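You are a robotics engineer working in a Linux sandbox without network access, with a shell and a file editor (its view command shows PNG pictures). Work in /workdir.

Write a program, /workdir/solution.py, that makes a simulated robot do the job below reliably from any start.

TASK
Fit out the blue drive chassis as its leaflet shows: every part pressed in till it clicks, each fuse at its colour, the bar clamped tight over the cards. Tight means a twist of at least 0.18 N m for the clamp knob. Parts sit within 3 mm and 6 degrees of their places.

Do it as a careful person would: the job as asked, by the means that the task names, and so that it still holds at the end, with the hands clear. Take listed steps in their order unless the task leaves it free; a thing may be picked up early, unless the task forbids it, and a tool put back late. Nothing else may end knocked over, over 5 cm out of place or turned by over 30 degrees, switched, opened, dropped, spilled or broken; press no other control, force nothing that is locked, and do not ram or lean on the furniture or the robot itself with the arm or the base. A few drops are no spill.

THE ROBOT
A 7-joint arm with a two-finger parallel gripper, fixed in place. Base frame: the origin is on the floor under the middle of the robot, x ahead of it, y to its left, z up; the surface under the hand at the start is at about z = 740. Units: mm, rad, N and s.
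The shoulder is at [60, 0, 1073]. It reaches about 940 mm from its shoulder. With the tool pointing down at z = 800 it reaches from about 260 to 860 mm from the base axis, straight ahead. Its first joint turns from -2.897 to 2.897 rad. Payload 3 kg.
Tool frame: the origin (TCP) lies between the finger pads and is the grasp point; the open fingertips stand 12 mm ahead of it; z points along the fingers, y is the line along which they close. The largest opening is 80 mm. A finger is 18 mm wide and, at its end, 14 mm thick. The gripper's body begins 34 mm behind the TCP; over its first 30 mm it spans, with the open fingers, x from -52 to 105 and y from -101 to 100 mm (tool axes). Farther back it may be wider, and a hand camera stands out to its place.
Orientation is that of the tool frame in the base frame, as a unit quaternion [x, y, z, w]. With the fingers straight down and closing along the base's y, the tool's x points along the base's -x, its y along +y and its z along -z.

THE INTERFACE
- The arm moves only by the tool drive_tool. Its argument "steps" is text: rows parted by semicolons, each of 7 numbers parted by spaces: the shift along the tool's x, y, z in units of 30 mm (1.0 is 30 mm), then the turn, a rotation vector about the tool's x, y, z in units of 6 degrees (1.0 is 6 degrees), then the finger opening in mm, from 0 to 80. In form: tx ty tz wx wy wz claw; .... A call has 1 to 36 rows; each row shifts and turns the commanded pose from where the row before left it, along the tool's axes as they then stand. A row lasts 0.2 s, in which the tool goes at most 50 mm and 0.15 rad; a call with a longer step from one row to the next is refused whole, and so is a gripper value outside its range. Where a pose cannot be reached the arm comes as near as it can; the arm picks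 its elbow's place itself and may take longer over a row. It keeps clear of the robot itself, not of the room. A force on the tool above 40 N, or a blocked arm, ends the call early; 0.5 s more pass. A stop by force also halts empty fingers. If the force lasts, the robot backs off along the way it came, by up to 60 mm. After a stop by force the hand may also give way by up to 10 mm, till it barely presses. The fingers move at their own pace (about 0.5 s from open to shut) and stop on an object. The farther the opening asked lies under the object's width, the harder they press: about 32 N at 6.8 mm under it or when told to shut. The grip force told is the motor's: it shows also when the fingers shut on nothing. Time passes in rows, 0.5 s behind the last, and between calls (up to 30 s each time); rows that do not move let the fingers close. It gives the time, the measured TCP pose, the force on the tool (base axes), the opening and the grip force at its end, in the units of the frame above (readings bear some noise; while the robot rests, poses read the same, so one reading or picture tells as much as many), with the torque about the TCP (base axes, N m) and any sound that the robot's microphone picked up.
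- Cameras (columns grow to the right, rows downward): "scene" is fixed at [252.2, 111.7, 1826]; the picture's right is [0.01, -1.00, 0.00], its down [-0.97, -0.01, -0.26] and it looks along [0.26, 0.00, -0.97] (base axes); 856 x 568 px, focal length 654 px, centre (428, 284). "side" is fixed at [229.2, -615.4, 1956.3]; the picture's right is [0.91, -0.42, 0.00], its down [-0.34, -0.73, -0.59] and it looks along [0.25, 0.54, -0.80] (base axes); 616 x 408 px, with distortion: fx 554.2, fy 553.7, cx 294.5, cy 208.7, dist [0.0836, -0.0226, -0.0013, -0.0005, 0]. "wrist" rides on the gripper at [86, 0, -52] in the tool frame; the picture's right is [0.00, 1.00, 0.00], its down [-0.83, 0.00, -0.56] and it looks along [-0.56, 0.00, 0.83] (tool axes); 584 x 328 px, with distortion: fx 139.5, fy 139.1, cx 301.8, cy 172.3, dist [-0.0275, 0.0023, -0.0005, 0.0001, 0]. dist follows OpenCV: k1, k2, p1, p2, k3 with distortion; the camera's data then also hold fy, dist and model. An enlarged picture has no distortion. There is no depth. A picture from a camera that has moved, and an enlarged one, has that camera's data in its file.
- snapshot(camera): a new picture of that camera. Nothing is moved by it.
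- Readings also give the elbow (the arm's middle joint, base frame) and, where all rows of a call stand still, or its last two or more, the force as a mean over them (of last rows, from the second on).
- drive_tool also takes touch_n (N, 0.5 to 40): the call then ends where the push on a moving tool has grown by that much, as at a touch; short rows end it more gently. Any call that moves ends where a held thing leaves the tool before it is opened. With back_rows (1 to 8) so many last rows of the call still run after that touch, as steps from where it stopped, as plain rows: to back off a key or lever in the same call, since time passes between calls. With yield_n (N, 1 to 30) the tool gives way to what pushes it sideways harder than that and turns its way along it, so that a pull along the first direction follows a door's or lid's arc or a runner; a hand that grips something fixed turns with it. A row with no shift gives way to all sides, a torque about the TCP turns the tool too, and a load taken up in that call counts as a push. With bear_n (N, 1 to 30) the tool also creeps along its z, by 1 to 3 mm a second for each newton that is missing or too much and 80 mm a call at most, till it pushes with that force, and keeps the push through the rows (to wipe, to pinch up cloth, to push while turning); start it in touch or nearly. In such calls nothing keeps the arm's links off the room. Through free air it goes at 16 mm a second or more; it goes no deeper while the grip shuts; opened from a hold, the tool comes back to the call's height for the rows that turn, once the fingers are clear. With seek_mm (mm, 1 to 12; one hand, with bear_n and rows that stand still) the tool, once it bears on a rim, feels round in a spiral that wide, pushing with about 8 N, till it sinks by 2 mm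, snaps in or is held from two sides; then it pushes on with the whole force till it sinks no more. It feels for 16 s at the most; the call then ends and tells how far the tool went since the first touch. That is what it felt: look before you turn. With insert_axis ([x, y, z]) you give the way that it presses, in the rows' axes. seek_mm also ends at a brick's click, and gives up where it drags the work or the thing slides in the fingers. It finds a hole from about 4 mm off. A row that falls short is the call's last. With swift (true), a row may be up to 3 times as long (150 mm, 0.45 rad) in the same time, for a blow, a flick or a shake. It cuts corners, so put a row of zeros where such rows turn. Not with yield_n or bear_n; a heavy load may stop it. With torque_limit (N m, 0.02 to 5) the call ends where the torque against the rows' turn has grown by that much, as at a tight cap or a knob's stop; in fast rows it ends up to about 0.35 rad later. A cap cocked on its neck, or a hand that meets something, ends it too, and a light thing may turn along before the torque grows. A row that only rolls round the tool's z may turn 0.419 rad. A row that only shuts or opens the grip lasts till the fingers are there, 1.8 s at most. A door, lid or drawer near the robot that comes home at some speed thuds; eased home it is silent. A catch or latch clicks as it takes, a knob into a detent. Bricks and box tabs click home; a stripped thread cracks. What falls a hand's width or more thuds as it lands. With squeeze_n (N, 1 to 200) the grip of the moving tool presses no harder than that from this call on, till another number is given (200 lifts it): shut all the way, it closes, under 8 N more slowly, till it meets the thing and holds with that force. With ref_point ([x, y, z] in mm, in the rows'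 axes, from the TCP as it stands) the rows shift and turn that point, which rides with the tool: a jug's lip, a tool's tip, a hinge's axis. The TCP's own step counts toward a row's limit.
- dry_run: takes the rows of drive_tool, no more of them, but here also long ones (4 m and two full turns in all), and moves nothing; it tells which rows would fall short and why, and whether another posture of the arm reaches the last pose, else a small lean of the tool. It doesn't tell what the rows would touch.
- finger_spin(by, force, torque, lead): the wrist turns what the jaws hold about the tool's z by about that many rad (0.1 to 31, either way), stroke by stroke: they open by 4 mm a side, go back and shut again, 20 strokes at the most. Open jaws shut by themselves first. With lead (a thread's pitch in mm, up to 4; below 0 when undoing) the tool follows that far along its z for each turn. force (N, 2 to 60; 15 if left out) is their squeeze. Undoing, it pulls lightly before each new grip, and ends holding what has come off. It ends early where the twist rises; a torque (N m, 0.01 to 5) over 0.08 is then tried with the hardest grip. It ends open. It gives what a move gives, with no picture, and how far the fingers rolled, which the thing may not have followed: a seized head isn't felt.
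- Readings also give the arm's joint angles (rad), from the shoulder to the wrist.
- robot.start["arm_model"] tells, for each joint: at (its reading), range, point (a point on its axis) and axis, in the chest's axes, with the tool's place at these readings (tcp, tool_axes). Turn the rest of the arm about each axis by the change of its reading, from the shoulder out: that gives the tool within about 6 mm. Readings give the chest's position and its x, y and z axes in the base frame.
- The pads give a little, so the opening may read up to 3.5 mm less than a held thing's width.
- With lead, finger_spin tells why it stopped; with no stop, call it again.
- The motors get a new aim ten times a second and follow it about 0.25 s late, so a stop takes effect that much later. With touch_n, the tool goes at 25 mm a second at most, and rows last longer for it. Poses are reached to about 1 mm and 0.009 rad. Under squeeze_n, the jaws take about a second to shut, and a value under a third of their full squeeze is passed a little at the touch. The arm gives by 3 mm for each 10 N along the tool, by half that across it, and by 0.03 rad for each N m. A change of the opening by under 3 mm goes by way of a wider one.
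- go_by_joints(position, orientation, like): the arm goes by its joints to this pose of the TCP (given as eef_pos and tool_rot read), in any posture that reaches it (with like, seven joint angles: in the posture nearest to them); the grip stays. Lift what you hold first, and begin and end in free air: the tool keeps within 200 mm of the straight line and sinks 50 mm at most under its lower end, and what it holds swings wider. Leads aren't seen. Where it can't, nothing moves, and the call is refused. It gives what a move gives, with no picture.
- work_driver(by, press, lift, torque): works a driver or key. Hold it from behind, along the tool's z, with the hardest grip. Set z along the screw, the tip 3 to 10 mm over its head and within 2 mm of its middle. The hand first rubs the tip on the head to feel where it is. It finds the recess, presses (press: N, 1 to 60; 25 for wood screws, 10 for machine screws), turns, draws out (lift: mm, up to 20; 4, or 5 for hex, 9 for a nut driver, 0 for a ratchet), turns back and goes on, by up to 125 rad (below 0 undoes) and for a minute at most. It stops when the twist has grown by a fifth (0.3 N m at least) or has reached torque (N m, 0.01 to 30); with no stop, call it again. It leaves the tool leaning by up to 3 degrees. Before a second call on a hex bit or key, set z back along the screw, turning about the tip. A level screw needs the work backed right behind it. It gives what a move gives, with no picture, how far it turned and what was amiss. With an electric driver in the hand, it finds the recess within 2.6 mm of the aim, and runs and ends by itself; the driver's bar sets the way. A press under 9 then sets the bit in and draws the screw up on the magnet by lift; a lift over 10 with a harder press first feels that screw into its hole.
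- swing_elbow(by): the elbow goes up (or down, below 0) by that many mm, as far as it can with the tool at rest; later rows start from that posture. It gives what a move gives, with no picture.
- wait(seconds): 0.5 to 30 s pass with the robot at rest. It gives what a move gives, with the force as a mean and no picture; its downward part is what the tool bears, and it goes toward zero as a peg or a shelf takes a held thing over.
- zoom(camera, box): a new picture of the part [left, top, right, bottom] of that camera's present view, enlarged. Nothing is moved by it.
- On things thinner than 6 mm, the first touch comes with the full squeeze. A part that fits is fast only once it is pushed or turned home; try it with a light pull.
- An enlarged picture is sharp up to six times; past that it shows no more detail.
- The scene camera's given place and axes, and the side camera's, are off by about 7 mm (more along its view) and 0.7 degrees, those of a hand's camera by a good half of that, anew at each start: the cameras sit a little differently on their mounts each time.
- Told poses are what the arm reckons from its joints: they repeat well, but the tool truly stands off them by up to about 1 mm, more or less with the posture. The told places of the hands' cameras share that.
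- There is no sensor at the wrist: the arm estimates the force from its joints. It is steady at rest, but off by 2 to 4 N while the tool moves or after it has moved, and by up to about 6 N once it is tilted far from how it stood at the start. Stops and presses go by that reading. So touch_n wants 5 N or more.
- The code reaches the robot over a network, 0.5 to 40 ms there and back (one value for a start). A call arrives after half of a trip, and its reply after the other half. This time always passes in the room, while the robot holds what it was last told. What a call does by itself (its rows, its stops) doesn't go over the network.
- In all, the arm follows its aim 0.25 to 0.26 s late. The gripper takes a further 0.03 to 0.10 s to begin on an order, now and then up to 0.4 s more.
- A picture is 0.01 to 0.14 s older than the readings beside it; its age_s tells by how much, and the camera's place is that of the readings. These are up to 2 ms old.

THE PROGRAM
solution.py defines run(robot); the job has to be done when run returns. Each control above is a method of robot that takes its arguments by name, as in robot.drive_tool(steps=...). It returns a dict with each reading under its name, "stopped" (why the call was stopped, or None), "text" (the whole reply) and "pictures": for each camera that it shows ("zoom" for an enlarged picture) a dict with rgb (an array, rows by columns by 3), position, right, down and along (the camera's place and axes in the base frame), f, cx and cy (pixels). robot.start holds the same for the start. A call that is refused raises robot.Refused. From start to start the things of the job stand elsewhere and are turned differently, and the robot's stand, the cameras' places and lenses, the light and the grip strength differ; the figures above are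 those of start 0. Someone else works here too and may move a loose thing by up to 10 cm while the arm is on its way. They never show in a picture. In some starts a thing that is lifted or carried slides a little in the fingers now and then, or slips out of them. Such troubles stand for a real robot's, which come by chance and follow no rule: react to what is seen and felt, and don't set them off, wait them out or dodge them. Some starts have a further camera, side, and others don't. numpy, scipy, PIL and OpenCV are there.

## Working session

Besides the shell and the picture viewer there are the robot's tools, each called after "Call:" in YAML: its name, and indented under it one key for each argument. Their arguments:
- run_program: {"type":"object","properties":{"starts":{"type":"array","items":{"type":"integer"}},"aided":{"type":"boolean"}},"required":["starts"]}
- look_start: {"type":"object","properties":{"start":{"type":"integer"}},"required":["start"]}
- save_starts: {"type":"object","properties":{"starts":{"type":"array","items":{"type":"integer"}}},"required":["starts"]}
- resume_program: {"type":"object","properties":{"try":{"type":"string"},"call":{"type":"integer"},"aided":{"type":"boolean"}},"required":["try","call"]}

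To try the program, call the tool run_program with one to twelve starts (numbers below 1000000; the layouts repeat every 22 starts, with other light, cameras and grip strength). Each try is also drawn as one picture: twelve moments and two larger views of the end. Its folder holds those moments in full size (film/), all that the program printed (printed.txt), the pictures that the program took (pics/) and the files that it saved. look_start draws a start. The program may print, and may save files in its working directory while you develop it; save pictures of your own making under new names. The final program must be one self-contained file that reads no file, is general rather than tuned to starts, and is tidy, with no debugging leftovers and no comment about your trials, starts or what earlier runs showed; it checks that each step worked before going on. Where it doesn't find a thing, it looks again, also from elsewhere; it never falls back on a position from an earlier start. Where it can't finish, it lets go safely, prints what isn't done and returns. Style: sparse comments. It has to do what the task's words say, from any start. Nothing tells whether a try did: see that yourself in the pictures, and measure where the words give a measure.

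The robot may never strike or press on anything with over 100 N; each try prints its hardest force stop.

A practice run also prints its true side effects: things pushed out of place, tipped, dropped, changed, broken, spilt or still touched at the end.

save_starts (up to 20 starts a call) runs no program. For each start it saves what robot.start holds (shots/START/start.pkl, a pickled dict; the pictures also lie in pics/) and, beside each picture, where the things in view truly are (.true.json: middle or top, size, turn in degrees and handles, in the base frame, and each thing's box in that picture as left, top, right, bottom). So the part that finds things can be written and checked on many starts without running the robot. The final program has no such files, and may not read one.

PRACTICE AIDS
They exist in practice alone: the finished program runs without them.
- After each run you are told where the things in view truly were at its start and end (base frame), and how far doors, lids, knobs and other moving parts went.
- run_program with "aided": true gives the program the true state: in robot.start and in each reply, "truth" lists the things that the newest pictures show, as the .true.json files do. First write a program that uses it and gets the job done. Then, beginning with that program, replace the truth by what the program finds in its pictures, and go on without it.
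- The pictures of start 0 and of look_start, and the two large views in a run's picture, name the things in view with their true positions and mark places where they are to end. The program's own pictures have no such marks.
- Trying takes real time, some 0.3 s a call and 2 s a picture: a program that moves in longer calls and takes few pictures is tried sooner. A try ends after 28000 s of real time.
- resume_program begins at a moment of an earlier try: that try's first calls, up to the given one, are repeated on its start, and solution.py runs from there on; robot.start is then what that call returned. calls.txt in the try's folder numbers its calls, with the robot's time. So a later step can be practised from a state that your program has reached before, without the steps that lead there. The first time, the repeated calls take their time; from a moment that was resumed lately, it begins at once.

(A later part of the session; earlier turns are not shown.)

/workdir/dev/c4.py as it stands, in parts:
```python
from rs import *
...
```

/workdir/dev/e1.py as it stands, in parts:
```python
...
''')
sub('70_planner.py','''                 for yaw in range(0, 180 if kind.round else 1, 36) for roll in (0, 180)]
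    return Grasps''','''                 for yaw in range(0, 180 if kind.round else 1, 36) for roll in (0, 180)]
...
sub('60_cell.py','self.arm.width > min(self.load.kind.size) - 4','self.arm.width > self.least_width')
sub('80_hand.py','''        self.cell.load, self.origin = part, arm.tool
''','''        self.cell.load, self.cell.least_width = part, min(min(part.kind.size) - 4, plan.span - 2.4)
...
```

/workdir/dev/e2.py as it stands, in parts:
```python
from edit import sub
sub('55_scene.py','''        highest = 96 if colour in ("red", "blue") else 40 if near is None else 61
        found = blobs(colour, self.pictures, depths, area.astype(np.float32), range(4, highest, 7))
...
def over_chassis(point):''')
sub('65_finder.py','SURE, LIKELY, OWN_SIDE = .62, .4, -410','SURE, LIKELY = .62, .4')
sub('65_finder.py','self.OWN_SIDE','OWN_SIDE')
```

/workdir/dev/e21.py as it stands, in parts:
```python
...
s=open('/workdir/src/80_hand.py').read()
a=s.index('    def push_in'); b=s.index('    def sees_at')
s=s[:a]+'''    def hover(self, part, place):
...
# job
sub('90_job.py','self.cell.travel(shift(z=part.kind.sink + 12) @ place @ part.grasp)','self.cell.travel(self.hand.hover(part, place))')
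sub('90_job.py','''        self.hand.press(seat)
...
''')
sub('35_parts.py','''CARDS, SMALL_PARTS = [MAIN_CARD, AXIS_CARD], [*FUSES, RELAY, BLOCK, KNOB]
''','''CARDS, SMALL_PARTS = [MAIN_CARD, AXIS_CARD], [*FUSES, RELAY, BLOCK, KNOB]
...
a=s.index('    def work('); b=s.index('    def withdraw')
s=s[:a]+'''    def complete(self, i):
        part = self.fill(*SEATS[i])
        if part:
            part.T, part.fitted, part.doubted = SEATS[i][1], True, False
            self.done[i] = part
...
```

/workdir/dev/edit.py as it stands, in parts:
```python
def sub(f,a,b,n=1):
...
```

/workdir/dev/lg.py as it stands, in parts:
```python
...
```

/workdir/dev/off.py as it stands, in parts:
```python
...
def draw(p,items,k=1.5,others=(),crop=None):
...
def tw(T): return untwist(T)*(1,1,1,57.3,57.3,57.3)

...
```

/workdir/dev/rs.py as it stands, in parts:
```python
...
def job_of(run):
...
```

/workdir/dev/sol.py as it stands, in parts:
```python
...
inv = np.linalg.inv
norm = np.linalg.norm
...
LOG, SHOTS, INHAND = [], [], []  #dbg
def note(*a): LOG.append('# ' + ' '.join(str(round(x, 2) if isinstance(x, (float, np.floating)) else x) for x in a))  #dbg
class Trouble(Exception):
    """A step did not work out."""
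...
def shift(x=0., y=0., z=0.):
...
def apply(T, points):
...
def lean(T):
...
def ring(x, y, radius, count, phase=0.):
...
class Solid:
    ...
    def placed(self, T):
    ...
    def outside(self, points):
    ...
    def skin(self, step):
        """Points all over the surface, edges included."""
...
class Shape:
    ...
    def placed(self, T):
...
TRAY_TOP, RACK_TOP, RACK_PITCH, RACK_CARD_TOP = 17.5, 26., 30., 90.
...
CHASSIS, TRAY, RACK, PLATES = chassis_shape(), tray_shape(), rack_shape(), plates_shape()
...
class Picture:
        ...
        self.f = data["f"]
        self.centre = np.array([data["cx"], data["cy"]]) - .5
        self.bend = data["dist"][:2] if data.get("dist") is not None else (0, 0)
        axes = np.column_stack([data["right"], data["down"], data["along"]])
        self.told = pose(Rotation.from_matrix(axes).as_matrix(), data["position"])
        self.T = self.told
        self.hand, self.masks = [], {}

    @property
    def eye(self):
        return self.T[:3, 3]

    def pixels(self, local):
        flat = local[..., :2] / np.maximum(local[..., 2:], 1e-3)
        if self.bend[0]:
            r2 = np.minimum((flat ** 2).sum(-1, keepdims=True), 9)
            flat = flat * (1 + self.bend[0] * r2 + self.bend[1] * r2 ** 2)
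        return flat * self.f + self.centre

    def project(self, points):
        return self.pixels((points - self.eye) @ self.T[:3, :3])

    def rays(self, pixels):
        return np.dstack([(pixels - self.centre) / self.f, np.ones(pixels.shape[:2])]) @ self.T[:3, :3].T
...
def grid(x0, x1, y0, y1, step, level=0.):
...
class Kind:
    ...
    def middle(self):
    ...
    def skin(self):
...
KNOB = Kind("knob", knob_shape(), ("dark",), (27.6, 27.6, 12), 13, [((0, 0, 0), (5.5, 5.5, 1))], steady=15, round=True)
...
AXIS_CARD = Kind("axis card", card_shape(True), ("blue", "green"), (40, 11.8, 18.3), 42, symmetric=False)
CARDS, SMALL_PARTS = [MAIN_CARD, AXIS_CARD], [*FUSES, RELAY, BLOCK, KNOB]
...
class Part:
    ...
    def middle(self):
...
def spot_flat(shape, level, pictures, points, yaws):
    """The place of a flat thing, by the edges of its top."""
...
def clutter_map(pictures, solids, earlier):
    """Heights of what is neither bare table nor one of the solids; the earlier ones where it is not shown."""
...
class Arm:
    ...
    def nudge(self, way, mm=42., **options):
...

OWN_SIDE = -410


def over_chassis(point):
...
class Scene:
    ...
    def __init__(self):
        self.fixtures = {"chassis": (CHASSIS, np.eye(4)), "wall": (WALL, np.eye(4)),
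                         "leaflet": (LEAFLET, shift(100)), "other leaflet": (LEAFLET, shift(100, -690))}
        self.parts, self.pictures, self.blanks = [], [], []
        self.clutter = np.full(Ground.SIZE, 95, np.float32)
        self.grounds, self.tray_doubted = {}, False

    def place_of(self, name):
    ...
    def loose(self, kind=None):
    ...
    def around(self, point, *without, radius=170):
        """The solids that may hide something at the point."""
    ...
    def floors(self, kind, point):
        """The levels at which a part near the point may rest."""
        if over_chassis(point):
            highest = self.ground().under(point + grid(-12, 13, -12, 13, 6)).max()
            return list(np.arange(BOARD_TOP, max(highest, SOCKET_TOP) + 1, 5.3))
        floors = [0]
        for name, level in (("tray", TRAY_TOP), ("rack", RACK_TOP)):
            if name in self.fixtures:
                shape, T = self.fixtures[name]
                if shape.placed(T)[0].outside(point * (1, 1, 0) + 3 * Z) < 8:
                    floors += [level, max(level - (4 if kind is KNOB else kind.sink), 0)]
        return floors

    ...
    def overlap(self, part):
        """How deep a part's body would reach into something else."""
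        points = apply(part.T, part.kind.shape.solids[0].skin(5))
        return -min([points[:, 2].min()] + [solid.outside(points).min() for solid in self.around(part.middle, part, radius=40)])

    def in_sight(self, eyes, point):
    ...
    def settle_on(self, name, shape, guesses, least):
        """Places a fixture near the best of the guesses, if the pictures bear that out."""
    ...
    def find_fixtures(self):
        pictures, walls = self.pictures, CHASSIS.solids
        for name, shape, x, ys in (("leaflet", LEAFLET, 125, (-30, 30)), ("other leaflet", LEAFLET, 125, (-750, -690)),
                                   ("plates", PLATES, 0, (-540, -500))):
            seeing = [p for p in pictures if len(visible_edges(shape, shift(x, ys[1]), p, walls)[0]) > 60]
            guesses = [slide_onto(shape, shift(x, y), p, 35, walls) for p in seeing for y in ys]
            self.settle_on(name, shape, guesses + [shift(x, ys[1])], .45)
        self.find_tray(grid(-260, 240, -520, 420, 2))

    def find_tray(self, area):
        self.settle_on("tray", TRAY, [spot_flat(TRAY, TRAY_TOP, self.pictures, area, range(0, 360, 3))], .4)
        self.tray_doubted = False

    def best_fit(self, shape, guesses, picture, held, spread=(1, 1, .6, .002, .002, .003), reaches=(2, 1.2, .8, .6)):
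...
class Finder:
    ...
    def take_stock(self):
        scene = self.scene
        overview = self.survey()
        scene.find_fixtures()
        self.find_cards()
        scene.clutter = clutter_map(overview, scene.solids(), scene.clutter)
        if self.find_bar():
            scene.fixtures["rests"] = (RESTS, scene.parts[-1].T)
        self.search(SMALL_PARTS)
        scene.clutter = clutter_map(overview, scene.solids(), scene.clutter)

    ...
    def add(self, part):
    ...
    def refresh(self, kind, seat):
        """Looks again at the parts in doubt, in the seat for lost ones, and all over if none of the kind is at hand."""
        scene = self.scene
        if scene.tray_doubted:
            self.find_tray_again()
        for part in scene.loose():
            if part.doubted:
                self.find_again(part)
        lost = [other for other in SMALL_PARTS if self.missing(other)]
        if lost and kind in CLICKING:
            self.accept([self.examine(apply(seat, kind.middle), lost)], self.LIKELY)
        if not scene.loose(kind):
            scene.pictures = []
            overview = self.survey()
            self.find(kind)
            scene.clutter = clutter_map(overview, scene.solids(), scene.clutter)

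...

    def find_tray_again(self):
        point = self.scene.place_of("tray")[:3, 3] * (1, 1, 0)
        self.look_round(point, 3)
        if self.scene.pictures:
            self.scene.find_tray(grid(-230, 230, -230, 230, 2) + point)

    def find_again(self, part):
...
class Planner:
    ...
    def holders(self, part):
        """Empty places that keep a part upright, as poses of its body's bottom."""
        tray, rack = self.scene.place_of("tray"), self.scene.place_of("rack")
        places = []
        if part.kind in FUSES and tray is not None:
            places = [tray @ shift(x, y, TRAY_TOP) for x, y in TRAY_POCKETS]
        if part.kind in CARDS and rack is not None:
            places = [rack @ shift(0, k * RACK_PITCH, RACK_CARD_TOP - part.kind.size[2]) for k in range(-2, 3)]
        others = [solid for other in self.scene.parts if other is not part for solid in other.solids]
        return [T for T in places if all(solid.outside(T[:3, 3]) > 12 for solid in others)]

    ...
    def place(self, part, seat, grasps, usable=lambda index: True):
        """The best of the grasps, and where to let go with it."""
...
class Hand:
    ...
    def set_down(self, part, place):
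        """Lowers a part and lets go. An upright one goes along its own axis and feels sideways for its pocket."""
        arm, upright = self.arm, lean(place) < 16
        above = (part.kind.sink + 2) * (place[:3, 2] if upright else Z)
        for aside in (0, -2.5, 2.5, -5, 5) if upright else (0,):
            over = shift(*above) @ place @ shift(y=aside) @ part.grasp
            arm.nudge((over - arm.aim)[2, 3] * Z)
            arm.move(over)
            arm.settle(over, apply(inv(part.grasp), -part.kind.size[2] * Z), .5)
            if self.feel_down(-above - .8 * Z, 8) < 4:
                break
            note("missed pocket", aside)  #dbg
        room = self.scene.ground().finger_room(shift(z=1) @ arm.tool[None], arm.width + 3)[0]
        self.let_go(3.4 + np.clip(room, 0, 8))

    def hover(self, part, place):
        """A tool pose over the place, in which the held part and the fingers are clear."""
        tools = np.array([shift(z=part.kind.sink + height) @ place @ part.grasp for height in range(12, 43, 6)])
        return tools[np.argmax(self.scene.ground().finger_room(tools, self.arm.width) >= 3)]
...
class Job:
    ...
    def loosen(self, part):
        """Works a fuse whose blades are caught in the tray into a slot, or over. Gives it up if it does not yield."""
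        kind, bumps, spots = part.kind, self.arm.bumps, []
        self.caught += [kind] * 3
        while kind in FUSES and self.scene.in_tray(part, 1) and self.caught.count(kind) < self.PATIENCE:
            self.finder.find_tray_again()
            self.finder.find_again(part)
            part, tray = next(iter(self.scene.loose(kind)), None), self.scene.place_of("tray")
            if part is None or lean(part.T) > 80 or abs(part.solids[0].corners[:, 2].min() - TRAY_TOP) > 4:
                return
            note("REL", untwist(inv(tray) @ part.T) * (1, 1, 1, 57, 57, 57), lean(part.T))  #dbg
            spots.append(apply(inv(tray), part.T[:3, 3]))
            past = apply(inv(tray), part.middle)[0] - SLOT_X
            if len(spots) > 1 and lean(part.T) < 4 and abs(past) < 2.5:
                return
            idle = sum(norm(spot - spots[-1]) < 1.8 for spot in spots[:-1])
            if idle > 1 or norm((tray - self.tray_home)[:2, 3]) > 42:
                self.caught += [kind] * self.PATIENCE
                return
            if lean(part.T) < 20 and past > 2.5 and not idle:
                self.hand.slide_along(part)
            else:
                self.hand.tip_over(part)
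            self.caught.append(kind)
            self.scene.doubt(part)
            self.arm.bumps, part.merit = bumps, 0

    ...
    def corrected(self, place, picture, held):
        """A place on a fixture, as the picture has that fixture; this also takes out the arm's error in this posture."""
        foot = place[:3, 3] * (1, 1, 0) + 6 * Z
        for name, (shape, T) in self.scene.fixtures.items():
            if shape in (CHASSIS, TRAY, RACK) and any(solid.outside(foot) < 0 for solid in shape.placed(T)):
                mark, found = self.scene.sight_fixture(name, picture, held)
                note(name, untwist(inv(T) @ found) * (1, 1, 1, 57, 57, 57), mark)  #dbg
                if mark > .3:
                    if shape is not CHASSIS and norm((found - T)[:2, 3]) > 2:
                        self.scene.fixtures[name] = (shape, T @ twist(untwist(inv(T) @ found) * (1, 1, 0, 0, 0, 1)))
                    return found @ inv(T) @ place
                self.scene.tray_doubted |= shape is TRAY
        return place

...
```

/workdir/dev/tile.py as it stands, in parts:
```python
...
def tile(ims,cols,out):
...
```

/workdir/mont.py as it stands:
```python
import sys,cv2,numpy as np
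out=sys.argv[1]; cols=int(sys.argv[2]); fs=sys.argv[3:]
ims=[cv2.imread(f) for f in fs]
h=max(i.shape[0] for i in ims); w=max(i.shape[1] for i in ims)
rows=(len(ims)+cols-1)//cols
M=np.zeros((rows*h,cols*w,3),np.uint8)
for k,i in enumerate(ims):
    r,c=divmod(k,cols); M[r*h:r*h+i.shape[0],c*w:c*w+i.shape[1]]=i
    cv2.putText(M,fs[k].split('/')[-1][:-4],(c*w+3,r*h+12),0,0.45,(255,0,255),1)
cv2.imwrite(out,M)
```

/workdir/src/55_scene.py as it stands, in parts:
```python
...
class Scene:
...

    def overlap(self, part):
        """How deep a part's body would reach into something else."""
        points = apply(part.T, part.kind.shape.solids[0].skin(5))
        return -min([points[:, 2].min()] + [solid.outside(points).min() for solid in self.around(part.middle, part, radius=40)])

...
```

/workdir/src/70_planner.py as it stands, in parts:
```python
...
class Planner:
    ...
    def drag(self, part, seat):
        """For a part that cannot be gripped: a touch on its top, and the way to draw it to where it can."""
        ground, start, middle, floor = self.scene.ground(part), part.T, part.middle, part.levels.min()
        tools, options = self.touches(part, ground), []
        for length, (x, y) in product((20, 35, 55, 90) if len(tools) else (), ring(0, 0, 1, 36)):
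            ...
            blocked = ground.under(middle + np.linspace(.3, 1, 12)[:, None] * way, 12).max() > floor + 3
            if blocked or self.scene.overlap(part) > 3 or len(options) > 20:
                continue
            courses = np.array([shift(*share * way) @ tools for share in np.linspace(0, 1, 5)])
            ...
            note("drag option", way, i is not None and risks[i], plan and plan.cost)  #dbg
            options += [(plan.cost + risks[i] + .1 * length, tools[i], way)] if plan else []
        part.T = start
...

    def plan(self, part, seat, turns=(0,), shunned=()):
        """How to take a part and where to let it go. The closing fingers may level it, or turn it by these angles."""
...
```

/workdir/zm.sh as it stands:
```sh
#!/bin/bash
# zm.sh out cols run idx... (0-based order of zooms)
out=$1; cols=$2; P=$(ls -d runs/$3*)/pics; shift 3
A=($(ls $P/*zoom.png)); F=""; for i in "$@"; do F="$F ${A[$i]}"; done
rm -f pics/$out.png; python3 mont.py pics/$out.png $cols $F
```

View /workdir/pics/a.png

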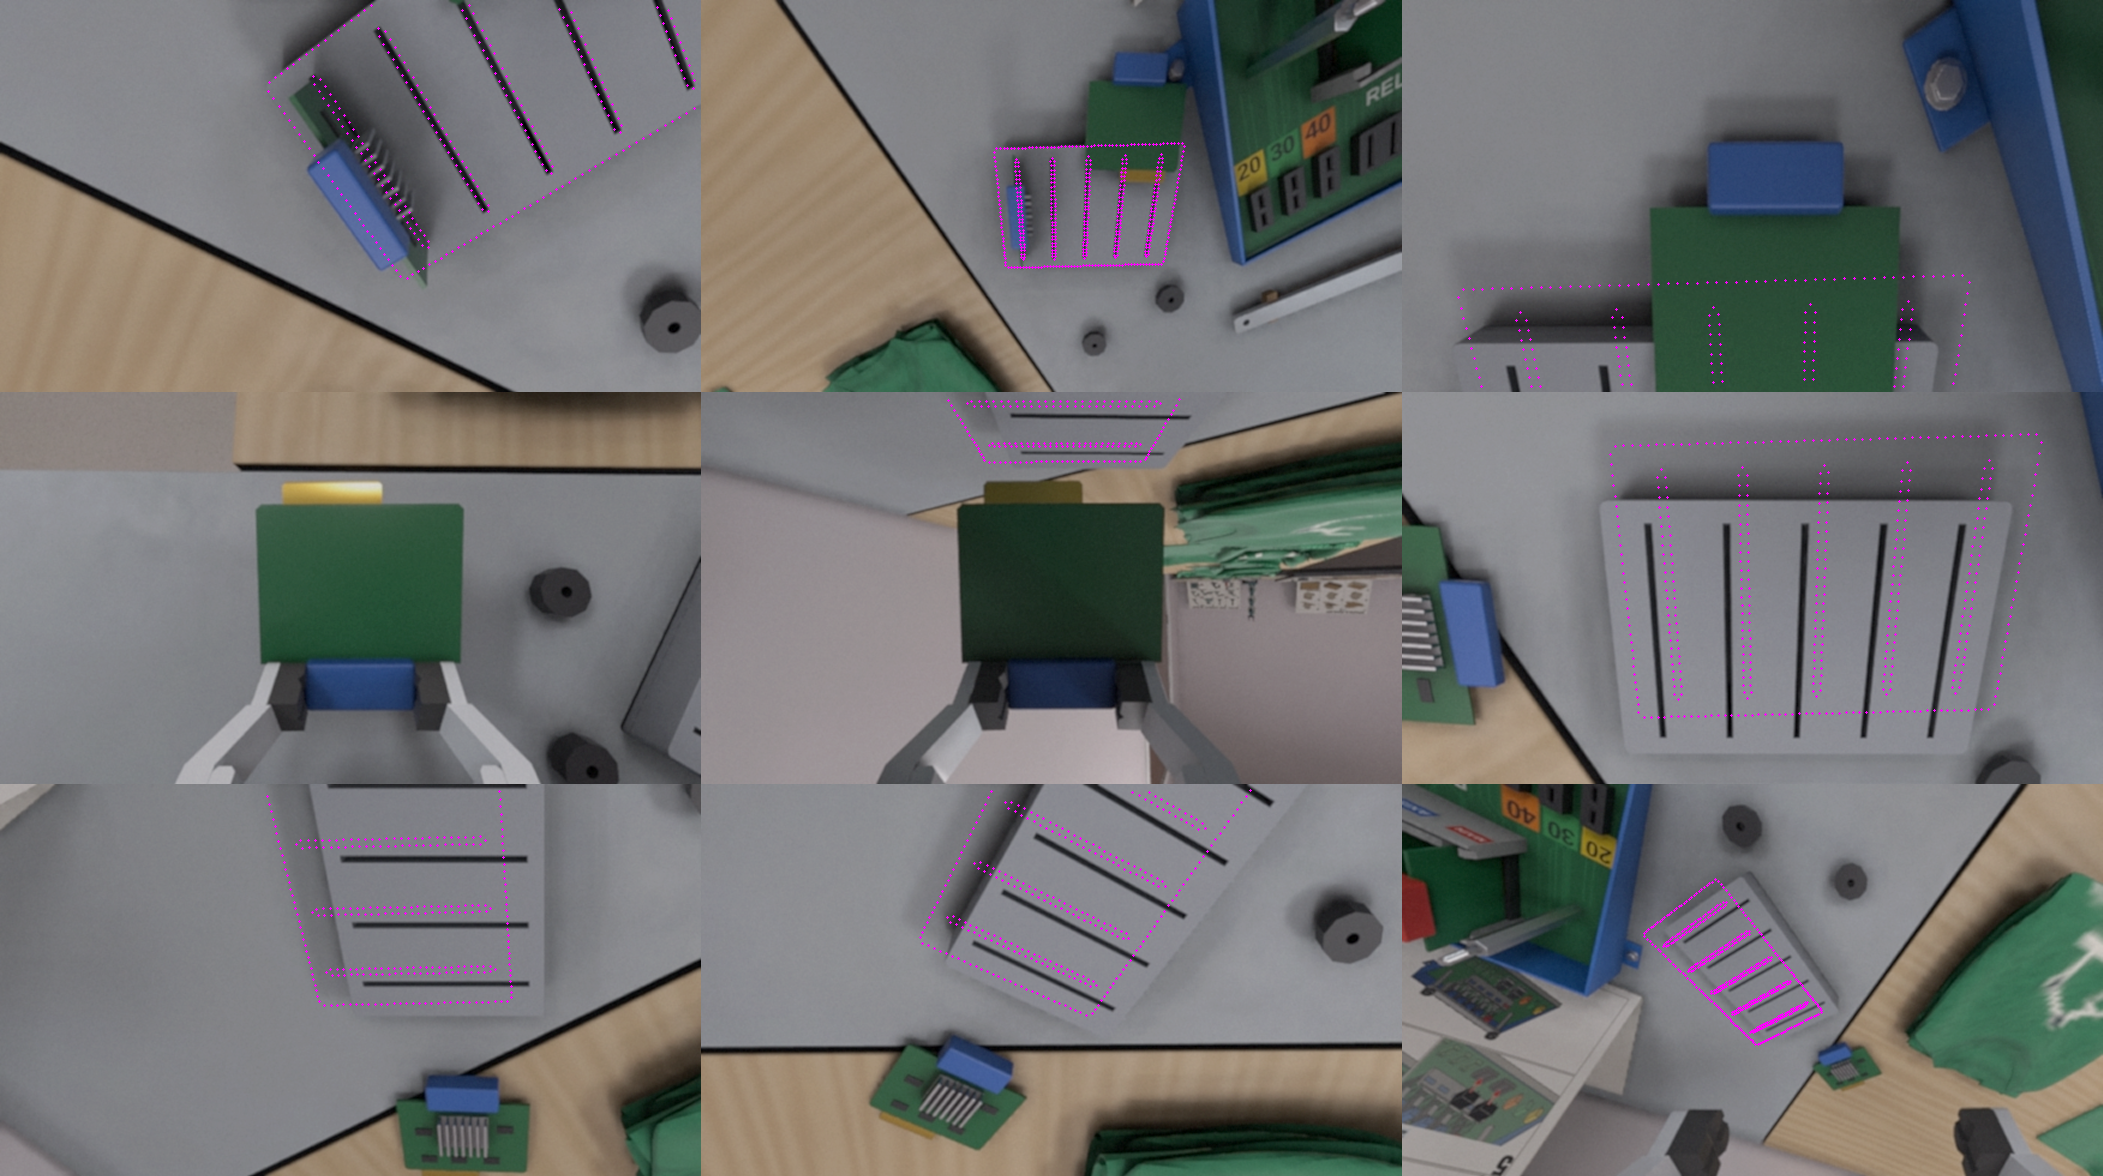

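```bash
cd /workdir; grep -n "tray_doubted\|find_tray" src/*.py | cut -c1-170; cd dev; cat > e3.py <<'E'
from edit import sub
sub('55_scene.py','self.grounds, self.tray_doubted = {}, False','self.grounds, self.moved = {}, set()')
sub('55_scene.py','''        self.find_tray(grid(-260, 240, -520, 420, 2))

    def find_tray(self, area):
        self.settle_on("tray", TRAY, [spot_flat(TRAY, TRAY_TOP, self.pictures, area, range(0, 360, 3))], .4)
        self.tray_doubted = False
''','''        self.find_holder("tray", grid(-260, 240, -520, 420, 2))

    def find_holder(self, name, area):
        shape, level = HOLDERS[name]
        self.settle_on(name, shape, [spot_flat(shape, level, self.pictures, area, range(0, 360, 3))], .4)
        self.moved.discard(name)
''')
sub('55_scene.py','''        for name, level in (("tray", TRAY_TOP), ("rack", RACK_TOP)):
            if name in self.fixtures:
                shape, T = self.fixtures[name]
                if shape.placed(T)[0].outside(point * (1, 1, 0) + 3 * Z) < 8:
                    floors += [level, max(level - (4 if kind is KNOB else kind.sink), 0)]
''','''        for name, (shape, level) in HOLDERS.items():
            if name in self.fixtures and shape.placed(self.place_of(name))[0].outside(point * (1, 1, 0) + 3 * Z) < 8:
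                floors += [level, max(level - (4 if kind is KNOB else kind.sink), 0)]
''')
sub('55_scene.py','''OWN_SIDE = -410
''','''OWN_SIDE = -410
HOLDERS = {"tray": (TRAY, TRAY_TOP), "rack": (RACK, RACK_TOP)}
''')
sub('55_scene.py','''        """How deep a part's body would reach into something else."""
        points = apply(part.T, part.kind.shape.solids[0].skin(5))
        return -min([points[:, 2].min()] + [solid.outside(points).min() for solid in self.around(part.middle, part, radius=40)])
''','''        """How deep a part's body, or the whole of a fallen card, would reach into something else."""
        points = apply(part.T, part.kind.skin if part.fallen_card else part.kind.shape.solids[0].skin(5))
        return -min([points[:, 2].min()] + [solid.outside(points).min() for solid in self.around(part.middle, part, radius=90)])
''')
sub('35_parts.py','''    @property
    def solids(self):
        return self.kind.shape.placed(self.T)
''','''    @property
    def solids(self):
        return self.kind.shape.placed(self.T)

    @property
    def fallen_card(self):
        return self.kind in CARDS and lean(self.T) > 20
''')
sub('65_finder.py','''        if scene.tray_doubted:
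            self.find_tray_again()
''','''        for name in sorted(scene.moved):
            self.find_holder_again(name)
''')
sub('65_finder.py','''            scene.clutter = clutter_map(overview, scene.solids(), scene.clutter)

    def look_round''','''            scene.clutter = clutter_map(overview, scene.solids(), scene.clutter)
        if any(part.fallen_card for part in scene.loose(kind)):
            self.find_holder_again("rack")

    def look_round''')
sub('65_finder.py','''    def find_tray_again(self):
        point = self.scene.place_of("tray")[:3, 3] * (1, 1, 0)
        self.look_round(point, 3)
        if self.scene.pictures:
            self.scene.find_tray(grid(-230, 230, -230, 230, 2) + point)
''','''    def find_holder_again(self, name):
        point = self.scene.place_of(name)[:3, 3] * (1, 1, 0)
        self.look_round(point, 3)
        if self.scene.pictures:
            self.scene.find_holder(name, grid(-230, 230, -230, 230, 2) + point)
''')
sub('90_job.py','self.finder.find_tray_again()','self.finder.find_holder_again("tray")')
sub('90_job.py','''                self.scene.tray_doubted |= shape is TRAY
''','''                self.scene.moved |= {name} & set(HOLDERS)
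''')
sub('70_planner.py','if part.kind in CARDS and rack is not None:','if part.kind in CARDS and rack is not None and "rack" not in self.scene.moved:')
sub('80_hand.py','''        arm, upright = self.arm, lean(place) < 16
        above = (part.kind.sink + 2) * (place[:3, 2] if upright else Z)
        for aside in (0, -2.5, 2.5, -5, 5) if upright else (0,):
''','''        arm, upright, card = self.arm, lean(place) < 16, part.kind in CARDS
        above = (part.kind.sink + 2) * (place[:3, 2] if upright else Z)
        asides = (0, -.8, .8, -1.6, 1.6, -2.4, 2.4) if card else (0, -2.5, 2.5, -5, 5)
        for aside in asides if upright else (0,):
''')
sub('80_hand.py','''            note("missed pocket", aside)  #dbg
''','''            note("missed pocket", aside)  #dbg
        else:
            if card and upright and not over_chassis(place[:3, 3]):
                arm.nudge(15 * Z, 8)
                self.scene.moved.add("rack")
                raise Trouble(f"the {part.kind.name} did not go into the rack")
''')
E
python3 e3.py; cd ..; ./build.sh dev; cd dev; python3 c4.py; cat > c8.py <<'E'
from rs import *
import sol
job,st,P=job_of('054_start114'); sc=job.scene
T=sc.place_of('rack')
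for idx in ((28,29,30,31),(3,4,5,6),(25,26,27)):
    sc.pictures=[P[i] for i in idx]; t=time.time()
    sc.find_holder('rack',grid(-230,230,-230,230,2)+T[:3,3]*(1,1,0)); print(sol.LOG[-1],tw(inv(T)@sc.place_of('rack')),time.time()-t)
E
python3 c8.py
```

```text
src/55_scene.py:18:        self.grounds, self.tray_doubted = {}, False
src/55_scene.py:101:        self.find_tray(grid(-260, 240, -520, 420, 2))
src/55_scene.py:103:    def find_tray(self, area):
src/55_scene.py:105:        self.tray_doubted = False
src/65_finder.py:119:        if scene.tray_doubted:
src/65_finder.py:120:            self.find_tray_again()
src/65_finder.py:139:    def find_tray_again(self):
src/65_finder.py:143:            self.scene.find_tray(grid(-230, 230, -230, 230, 2) + point)
src/90_job.py:66:            self.finder.find_tray_again()
src/90_job.py:124:                self.scene.tray_doubted |= shape is TRAY
2691 solution.py
None 0.6265320777893066
-0.3630155492453033 56
None 1.36002516746521

# rack [ 13.6  279.67  -0.06   0.03   0.01 148.96] 0.86 [-17.     7.41  -0.06   0.03   0.02 178.74] 0.6665751934051514
# rack [ 25.13 265.27  -0.05  -0.01   0.02 150.19] 0.7 [  0.06   0.41  -0.05  -0.02   0.02 179.98] 0.6570029258728027
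# rack [ 13.72 279.52  -0.03   0.05   0.01 148.92] 0.82 [-16.83   7.34  -0.03   0.06   0.03 178.71] 0.6427204608917236
```

```bash
cd /workdir/dev; cat > c9.py <<'E'
from rs import *
job,st,P=job_of('053_start114'); sc=job.scene; kind=AXIS_CARD
sc.clutter[520+20:520+100,720+150:720+260]=0
card=[p for p in sc.parts if p.kind is kind and p.middle[2]<30][0]; T=card.T
for way in [(0,0)]+[tuple(20*v) for v in ring(0,0,1,18)]:
    card.T=shift(*way)@T; pts=apply(card.T,kind.skin)
    d=np.min([s.outside(pts) for s in sc.around(card.middle,card,radius=90)],0)
    print(np.round(way),sc.overlap(card).round(1),kind.skin[d.argmin()],pts[d.argmin()])
card.T=T
tile([draw(P[i],[(kind.shape,T),(RACK,sc.place_of('rack'))],1.5) for i in (1,7,8,9)],2,'../pics/a.png')
E
python3 c9.py
```

```text
[0 0] 0.4 [  9.5  -1.  -57.5] [ 52.19 219.36  25.93]
[20.  0.] 0.4 [-38.  -1. -16.] [ 79.5  158.45  11.26]
[19.  7.] 0.4 [-38.  -1. -16.] [ 78.29 165.29  11.26]
[15. 13.] 0.4 [ -9.5  -1.  -62.2] [ 53.77 218.44  28.05]
[10. 17.] 0.4 [  4.8  -1.  -57.5] [ 59.7  232.7   26.02]
[ 3. 20.] 4.6 [-14. -11. -50.] [ 45.81 217.24  14.29]
[-3. 20.] 10.6 [-14. -11. -50.] [ 38.86 217.24  14.29]
[-10.  17.] 12.2 [ 14. -11. -50.] [ 47.17 238.61  13.77]
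[-15.  13.] 12.7 [-14.  -11.  -45.7] [ 30.38 208.27  12.68]
[-19.   7.] 12.7 [-14.  -11.  -45.7] [ 26.91 202.25  12.68]
[-20.   0.] 12.2 [ 14. -11. -50.] [ 37.17 221.29  13.77]
[-19.  -7.] 11.2 [-14. -11. -50.] [ 23.54 190.71  14.29]
[-15. -13.] 5.2 [-14. -11. -50.] [ 27.02 184.69  14.29]
[-10. -17.] 1.7 [-20.   2.   0.] [ 72.54 147.89   7.71]
[ -3. -20.] 4.0 [-20.   2.   0.] [ 79.06 145.51   7.71]
[  3. -20.] 4.0 [-20.   2.   0.] [ 86.01 145.51   7.71]
[ 10. -17.] 1.7 [-20.   2.   0.] [ 92.54 147.89   7.71]
[ 15. -13.] 1.1 [-38.  -1. -16.] [ 74.82 145.6   11.26]
[19. -7.] 0.4 [-38.   1. -16.] [ 78.95 151.25  13.12]
```

View /workdir/pics/a.png

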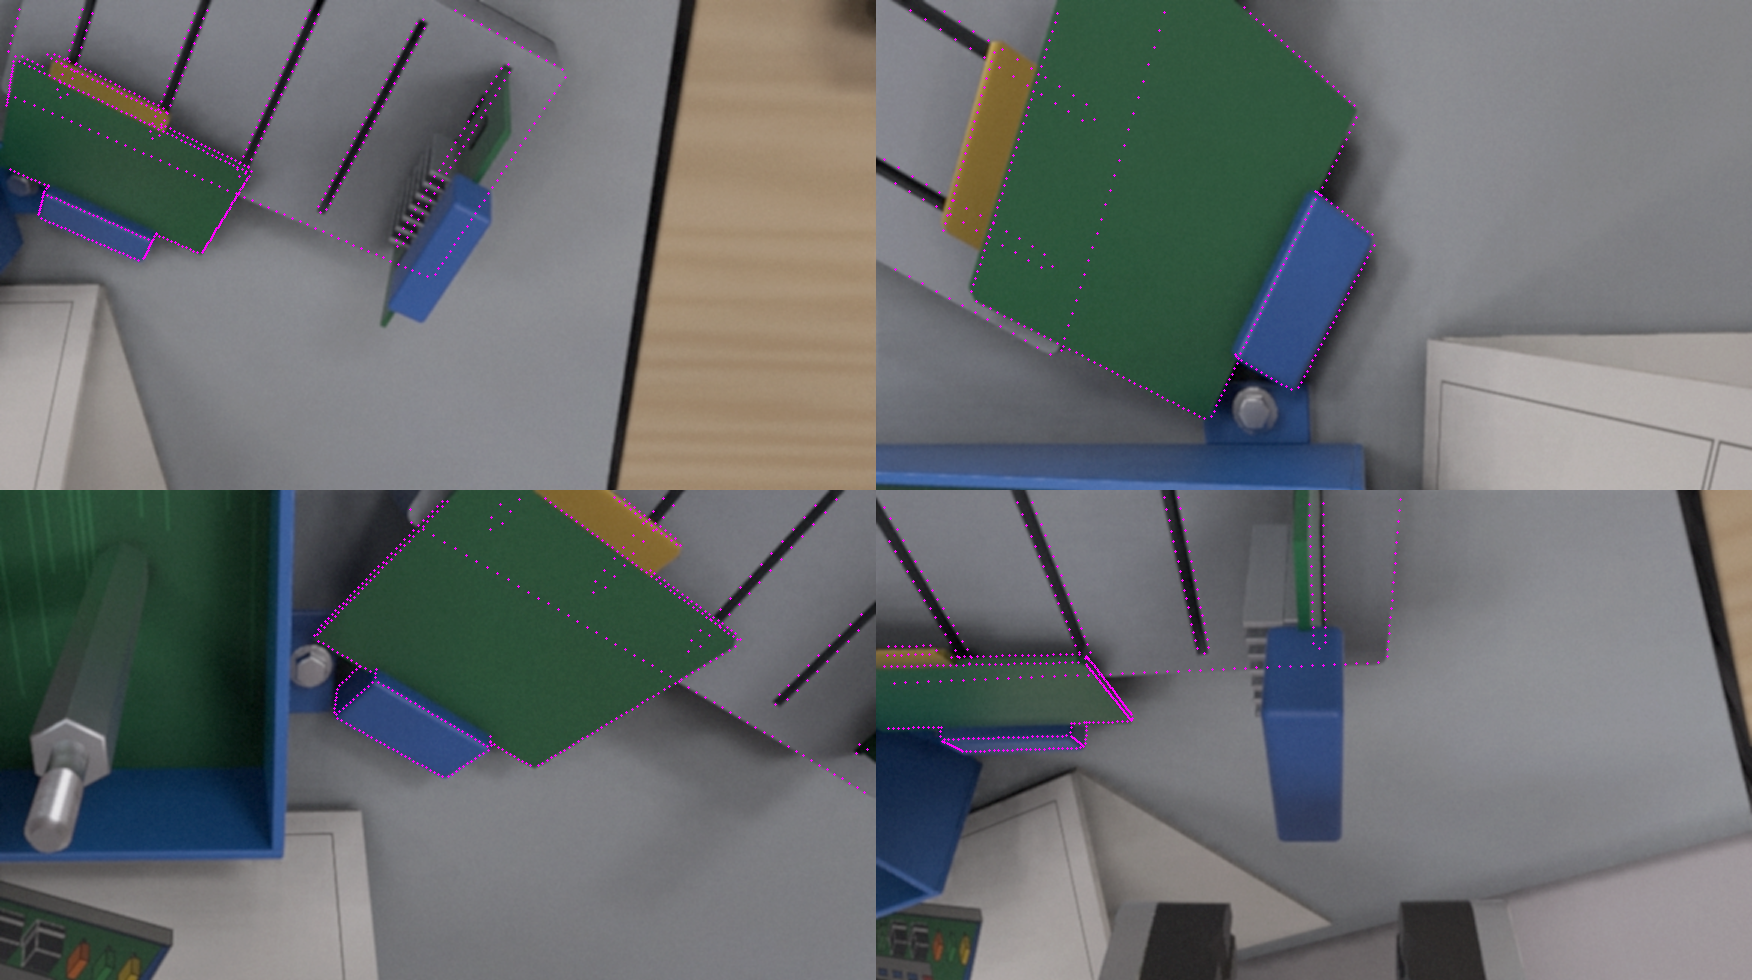

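```bash
cd /workdir/dev; cat > e4.py <<'E'
from edit import sub
sub('70_planner.py','''            if blocked or self.scene.overlap(part) > 3 or len(options) > 20:
''','''            shove = max(self.scene.overlap(part) - 3, 0)
            if blocked or shove > (12 if part.fallen_card and length < 40 else 0) or len(options) > 20:
''')
sub('70_planner.py','(plan.cost + risks[i] + .1 * length, tools[i], way)','(plan.cost + risks[i] + .1 * length + .5 * shove, tools[i], way)')
E
python3 e4.py; cat x_end.py x1.py > x.py; cd ..; ./build.sh dev dev/x.py; cd dev; python3 c4.py | head -4
```

```text
2732 solution.py
None 0.5958669185638428
-0.3630155492453033 56
(np.float64(29.99999999999997), array([-11.97,  32.89,   0.  ])) 5.03407621383667
# drag option [ 0. 20.  0.] 3.97 43.08
```

Call:
resume_program:
  try: "051_start114"
  call: 252

```text
start 114: the program ran to its end; ended at 602 s after 157 calls; force stops 0; side effects: none; picture: runs/055_start114/film.png
truly, at the start (base frame, mm): retaining bar middle [537.0, 170.0, 756.0], turned -94.0 degrees; main card middle [732.0, 389.0, 788.0], turned -119.0 degrees; axis card middle [760.0, 440.0, 788.0], turned -119.0 degrees; axis card middle [702.0, 335.0, 788.0], turned -119.0 degrees; axis card middle [745.0, 413.0, 788.0], turned -119.0 degrees; axis card middle [716.0, 361.0, 788.0], turned -119.0 degrees; yellow fuse middle [610.0, -140.0, 763.0], turned -90.0 degrees; green fuse middle [610.0, -186.0, 763.0], turned -90.0 degrees; orange fuse middle [550.0, -35.0, 744.0], turned 151.0 degrees; relay middle [587.0, -264.0, 758.0], turned 16.0 degrees; relay middle [486.0, -191.0, 758.0], turned -116.0 degrees; terminal block middle [768.0, -249.0, 754.0], turned 137.0 degrees; terminal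 block middle [742.0, -45.0, 755.0], turned 108.0 degrees; terminal block middle [646.0, -44.0, 754.0], turned -1.0 degrees; terminal block middle [449.0, 67.0, 754.0], turned -54.0 degrees; clamp knob middle [604.0, 442.0, 748.0], turned 80.0 degrees
truly, at the end (base frame, mm): retaining bar middle [537.0, 170.0, 756.0], turned -94.0 degrees; main card middle [750.0, 190.0, 797.0], turned -90.0 degrees; axis card middle [750.0, 91.0, 798.0], turned -90.0 degrees; axis card middle [750.0, 123.0, 797.0], turned -90.0 degrees; axis card middle [756.0, 354.0, 760.0], turned 149.0 degrees; axis card middle [750.0, 155.0, 797.0], turned -90.0 degrees; yellow fuse middle [610.0, -140.0, 763.0], turned -90.0 degrees; green fuse middle [610.0, -186.0, 763.0], turned -90.0 degrees; orange fuse middle [550.0, -35.0, 744.0], turned 151.0 degrees; relay middle [587.0, -264.0, 758.0], turned 16.0 degrees; relay middle [486.0, -191.0, 758.0], turned -116.0 degrees; terminal block middle [768.0, -249.0, 754.0], turned 137.0 degrees; terminal block middle [742.0, -45.0, 755.0], turned 108.0 degrees; terminal block middle [646.0, -44.0, 754.0], turned -1.0 degrees; terminal block middle [449.0, 67.0, 754.0], turned -54.0 degrees; clamp knob middle [604.0, 442.0, 748.0], turned 80.0 degrees
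# found axis card [ 52.79 315.02  80.44] up [0.   0.05 1.  ] yaw -29.0 merit 0.77
# found axis card [ 85.29 187.01   8.82] up [-0.02  0.93 -0.37] yaw 57.99 merit 0.75
# plan axis card [ 52.79 315.02  80.44] cost 4.37 home True tilt 15.35 opening 23.8 [-0.14  0.   -0.9 ]
# DONE axis card 7.83
# drag axis card [ 85.29 187.01   8.82] (np.float64(29.99999999999997), array([-11.97,  32.89,   0.  ]))
```

```bash
cd /workdir; python3 dev/lg.py 055_start114 420 4800 n | grep -v "drag option" | cut -c1-220 | tail -n 60; A=($(ls runs/055_start114/pics/*zoom.png)); echo ${#A[@]}; ./zm.sh a 4 055_start114 19 20 21 22 23 24 25 26 27 28 29 30
```

```text
426 # pushed to 0.59 True
429 # DONE axis card 7.83
438 # rack [24.95 265.12 0.09 -0.06 0.02 150.18] 0.82
438 # drag axis card [85.29 187.01 8.82] (29.99999999999997, array([-11.97, 32.89, 0.]))
468 # examine [73.32 219.9 8.82] [('axis card', 0.28, 0.07)] [19, 20, 21]
476 # examine [75.38 213.27 8.42] [('axis card', 0.3, 0.08), ('axis card', 0.3, 0)] [19, 23, 20, 22, 21]
488 # spots blue [[76, 214, 15], [67, 199, 16], [85, 229, 10], [103, 91, 28], [61, 157, 16], [103, 124, 27]]
488 # examine [76.32 213.9 15.4] [('axis card', 0.3, 0.1)] [19, 23, 20]
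488 # examine [75.68 213.43 8.36] [('axis card', 0.3, 0.08), ('axis card', 0.3, 0)] [19, 23, 20, 22, 21]
488 # examine [67.32 198.9 16.25] [('axis card', 0.3, 0.09)] [23, 19, 20]
488 # examine [75.69 213.44 8.35] [('axis card', 0.3, 0.08), ('axis card', 0.3, 0)] [19, 23, 20, 22, 21]
488 # examine [85.32 228.9 10.27] [('axis card', 0.28, 0.06)] [19, 23, 21]
488 # examine [75.42 213.26 8.32] [('axis card', 0.3, 0.08), ('axis card', 0.3, 0)] [19, 23, 20, 22, 21]
511 # examine [103.32 90.9 27.72] [('axis card', 0.21, 0.14)] [28, 29, 30]
517 # examine [95.87 91.77 13.69] [('axis card', 0.13, 0.09), ('axis card', 0.13, 0)] [28, 31, 32, 29, 30]
521 # examine [61.32 156.9 15.78] [('axis card', -0.07, 0.05)] [19, 33, 21]
521 # examine [103.32 123.9 26.69] [('axis card', 0.28, 0.07)] [31, 30, 28]
521 # examine [97.11 109.09 19.45] [('axis card', 0.02, 0.11), ('axis card', 0.2, 0)] [31, 32, 28, 30, 29]
551 # spots blue [[78, -160, 30], [60, -160, 23], [78, 155, 18], [57, 215, 47], [-81, -151, 48], [93, -148, 57]]
559 # examine [78. -160. 30.04] [('axis card', 0.22, 0.02)] [45, 46, 47]
568 # examine [66.18 -147.12 71.05] [('axis card', 0.08, 0.01), ('axis card', 0.09, 0)] [45, 46, 47, 48, 49]
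568 # examine [60. -160. 22.51] [('axis card', -0.03, 0.02)] [45, 46, 47]
579 # examine [78. 155. 18.29] [('axis card', 0.0, 0.06)] [50, 51, 52]
584 # examine [57. 215. 46.97] [('axis card', -0.04, 0.02)] [51, 53, 54]
595 # examine [-81. -151. 47.57] [('axis card', -0.05, 0.01)] [55, 57, 56]
595 # examine [93. -148. 57.29] [('axis card', 0.15, 0.01)] [45, 46, 47]
58
```

View /workdir/pics/a.png

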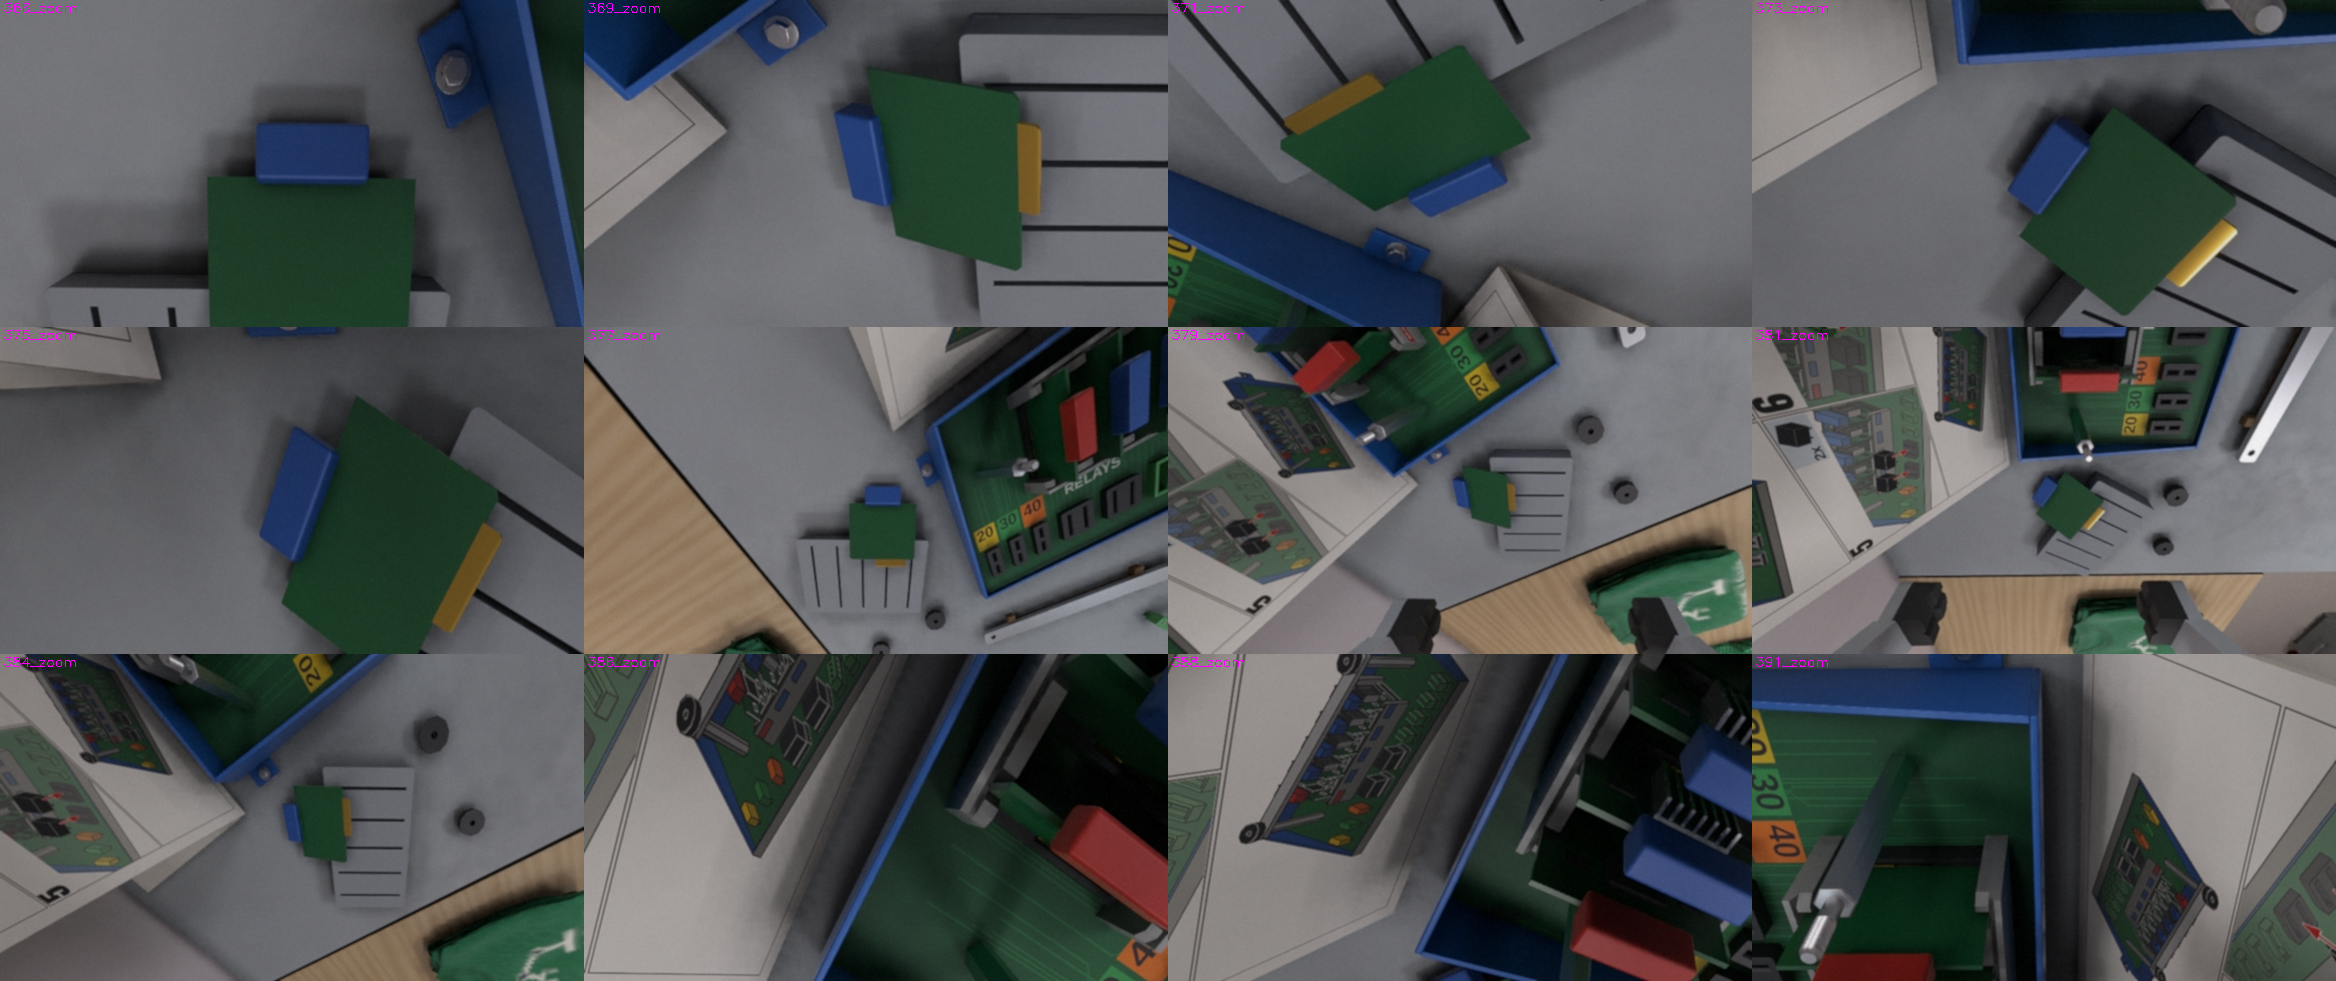

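```bash
cd /workdir/dev; cat > e5.py <<'E'
from edit import sub
sub('55_scene.py','''    def overlap(self, part):
        """How deep a part's body, or the whole of a fallen card, would reach into something else."""
        points = apply(part.T, part.kind.skin if part.fallen_card else part.kind.shape.solids[0].skin(5))
''','''    def overlap(self, part, whole=False):
        """How deep a part's body, or the whole of it, would reach into something else."""
        points = apply(part.T, part.kind.skin if whole else part.kind.shape.solids[0].skin(5))
''')
sub('70_planner.py','self.scene.overlap(part) - 3, 0)','self.scene.overlap(part, part.fallen_card) - 3, 0)')
sub('65_finder.py','''        if any(part.fallen_card for part in scene.loose(kind)):
            self.find_holder_again("rack")
''','''        if any(part.fallen_card and norm(part.middle - scene.place_of("rack")[:3, 3]) < 180 for part in scene.loose(kind)):
            self.find_holder_again("rack")
''')
E
python3 e5.py; cat x_end.py x1.py > x.py; cd ..; ./build.sh dev dev/x.py
```

```text
2732 solution.py
```

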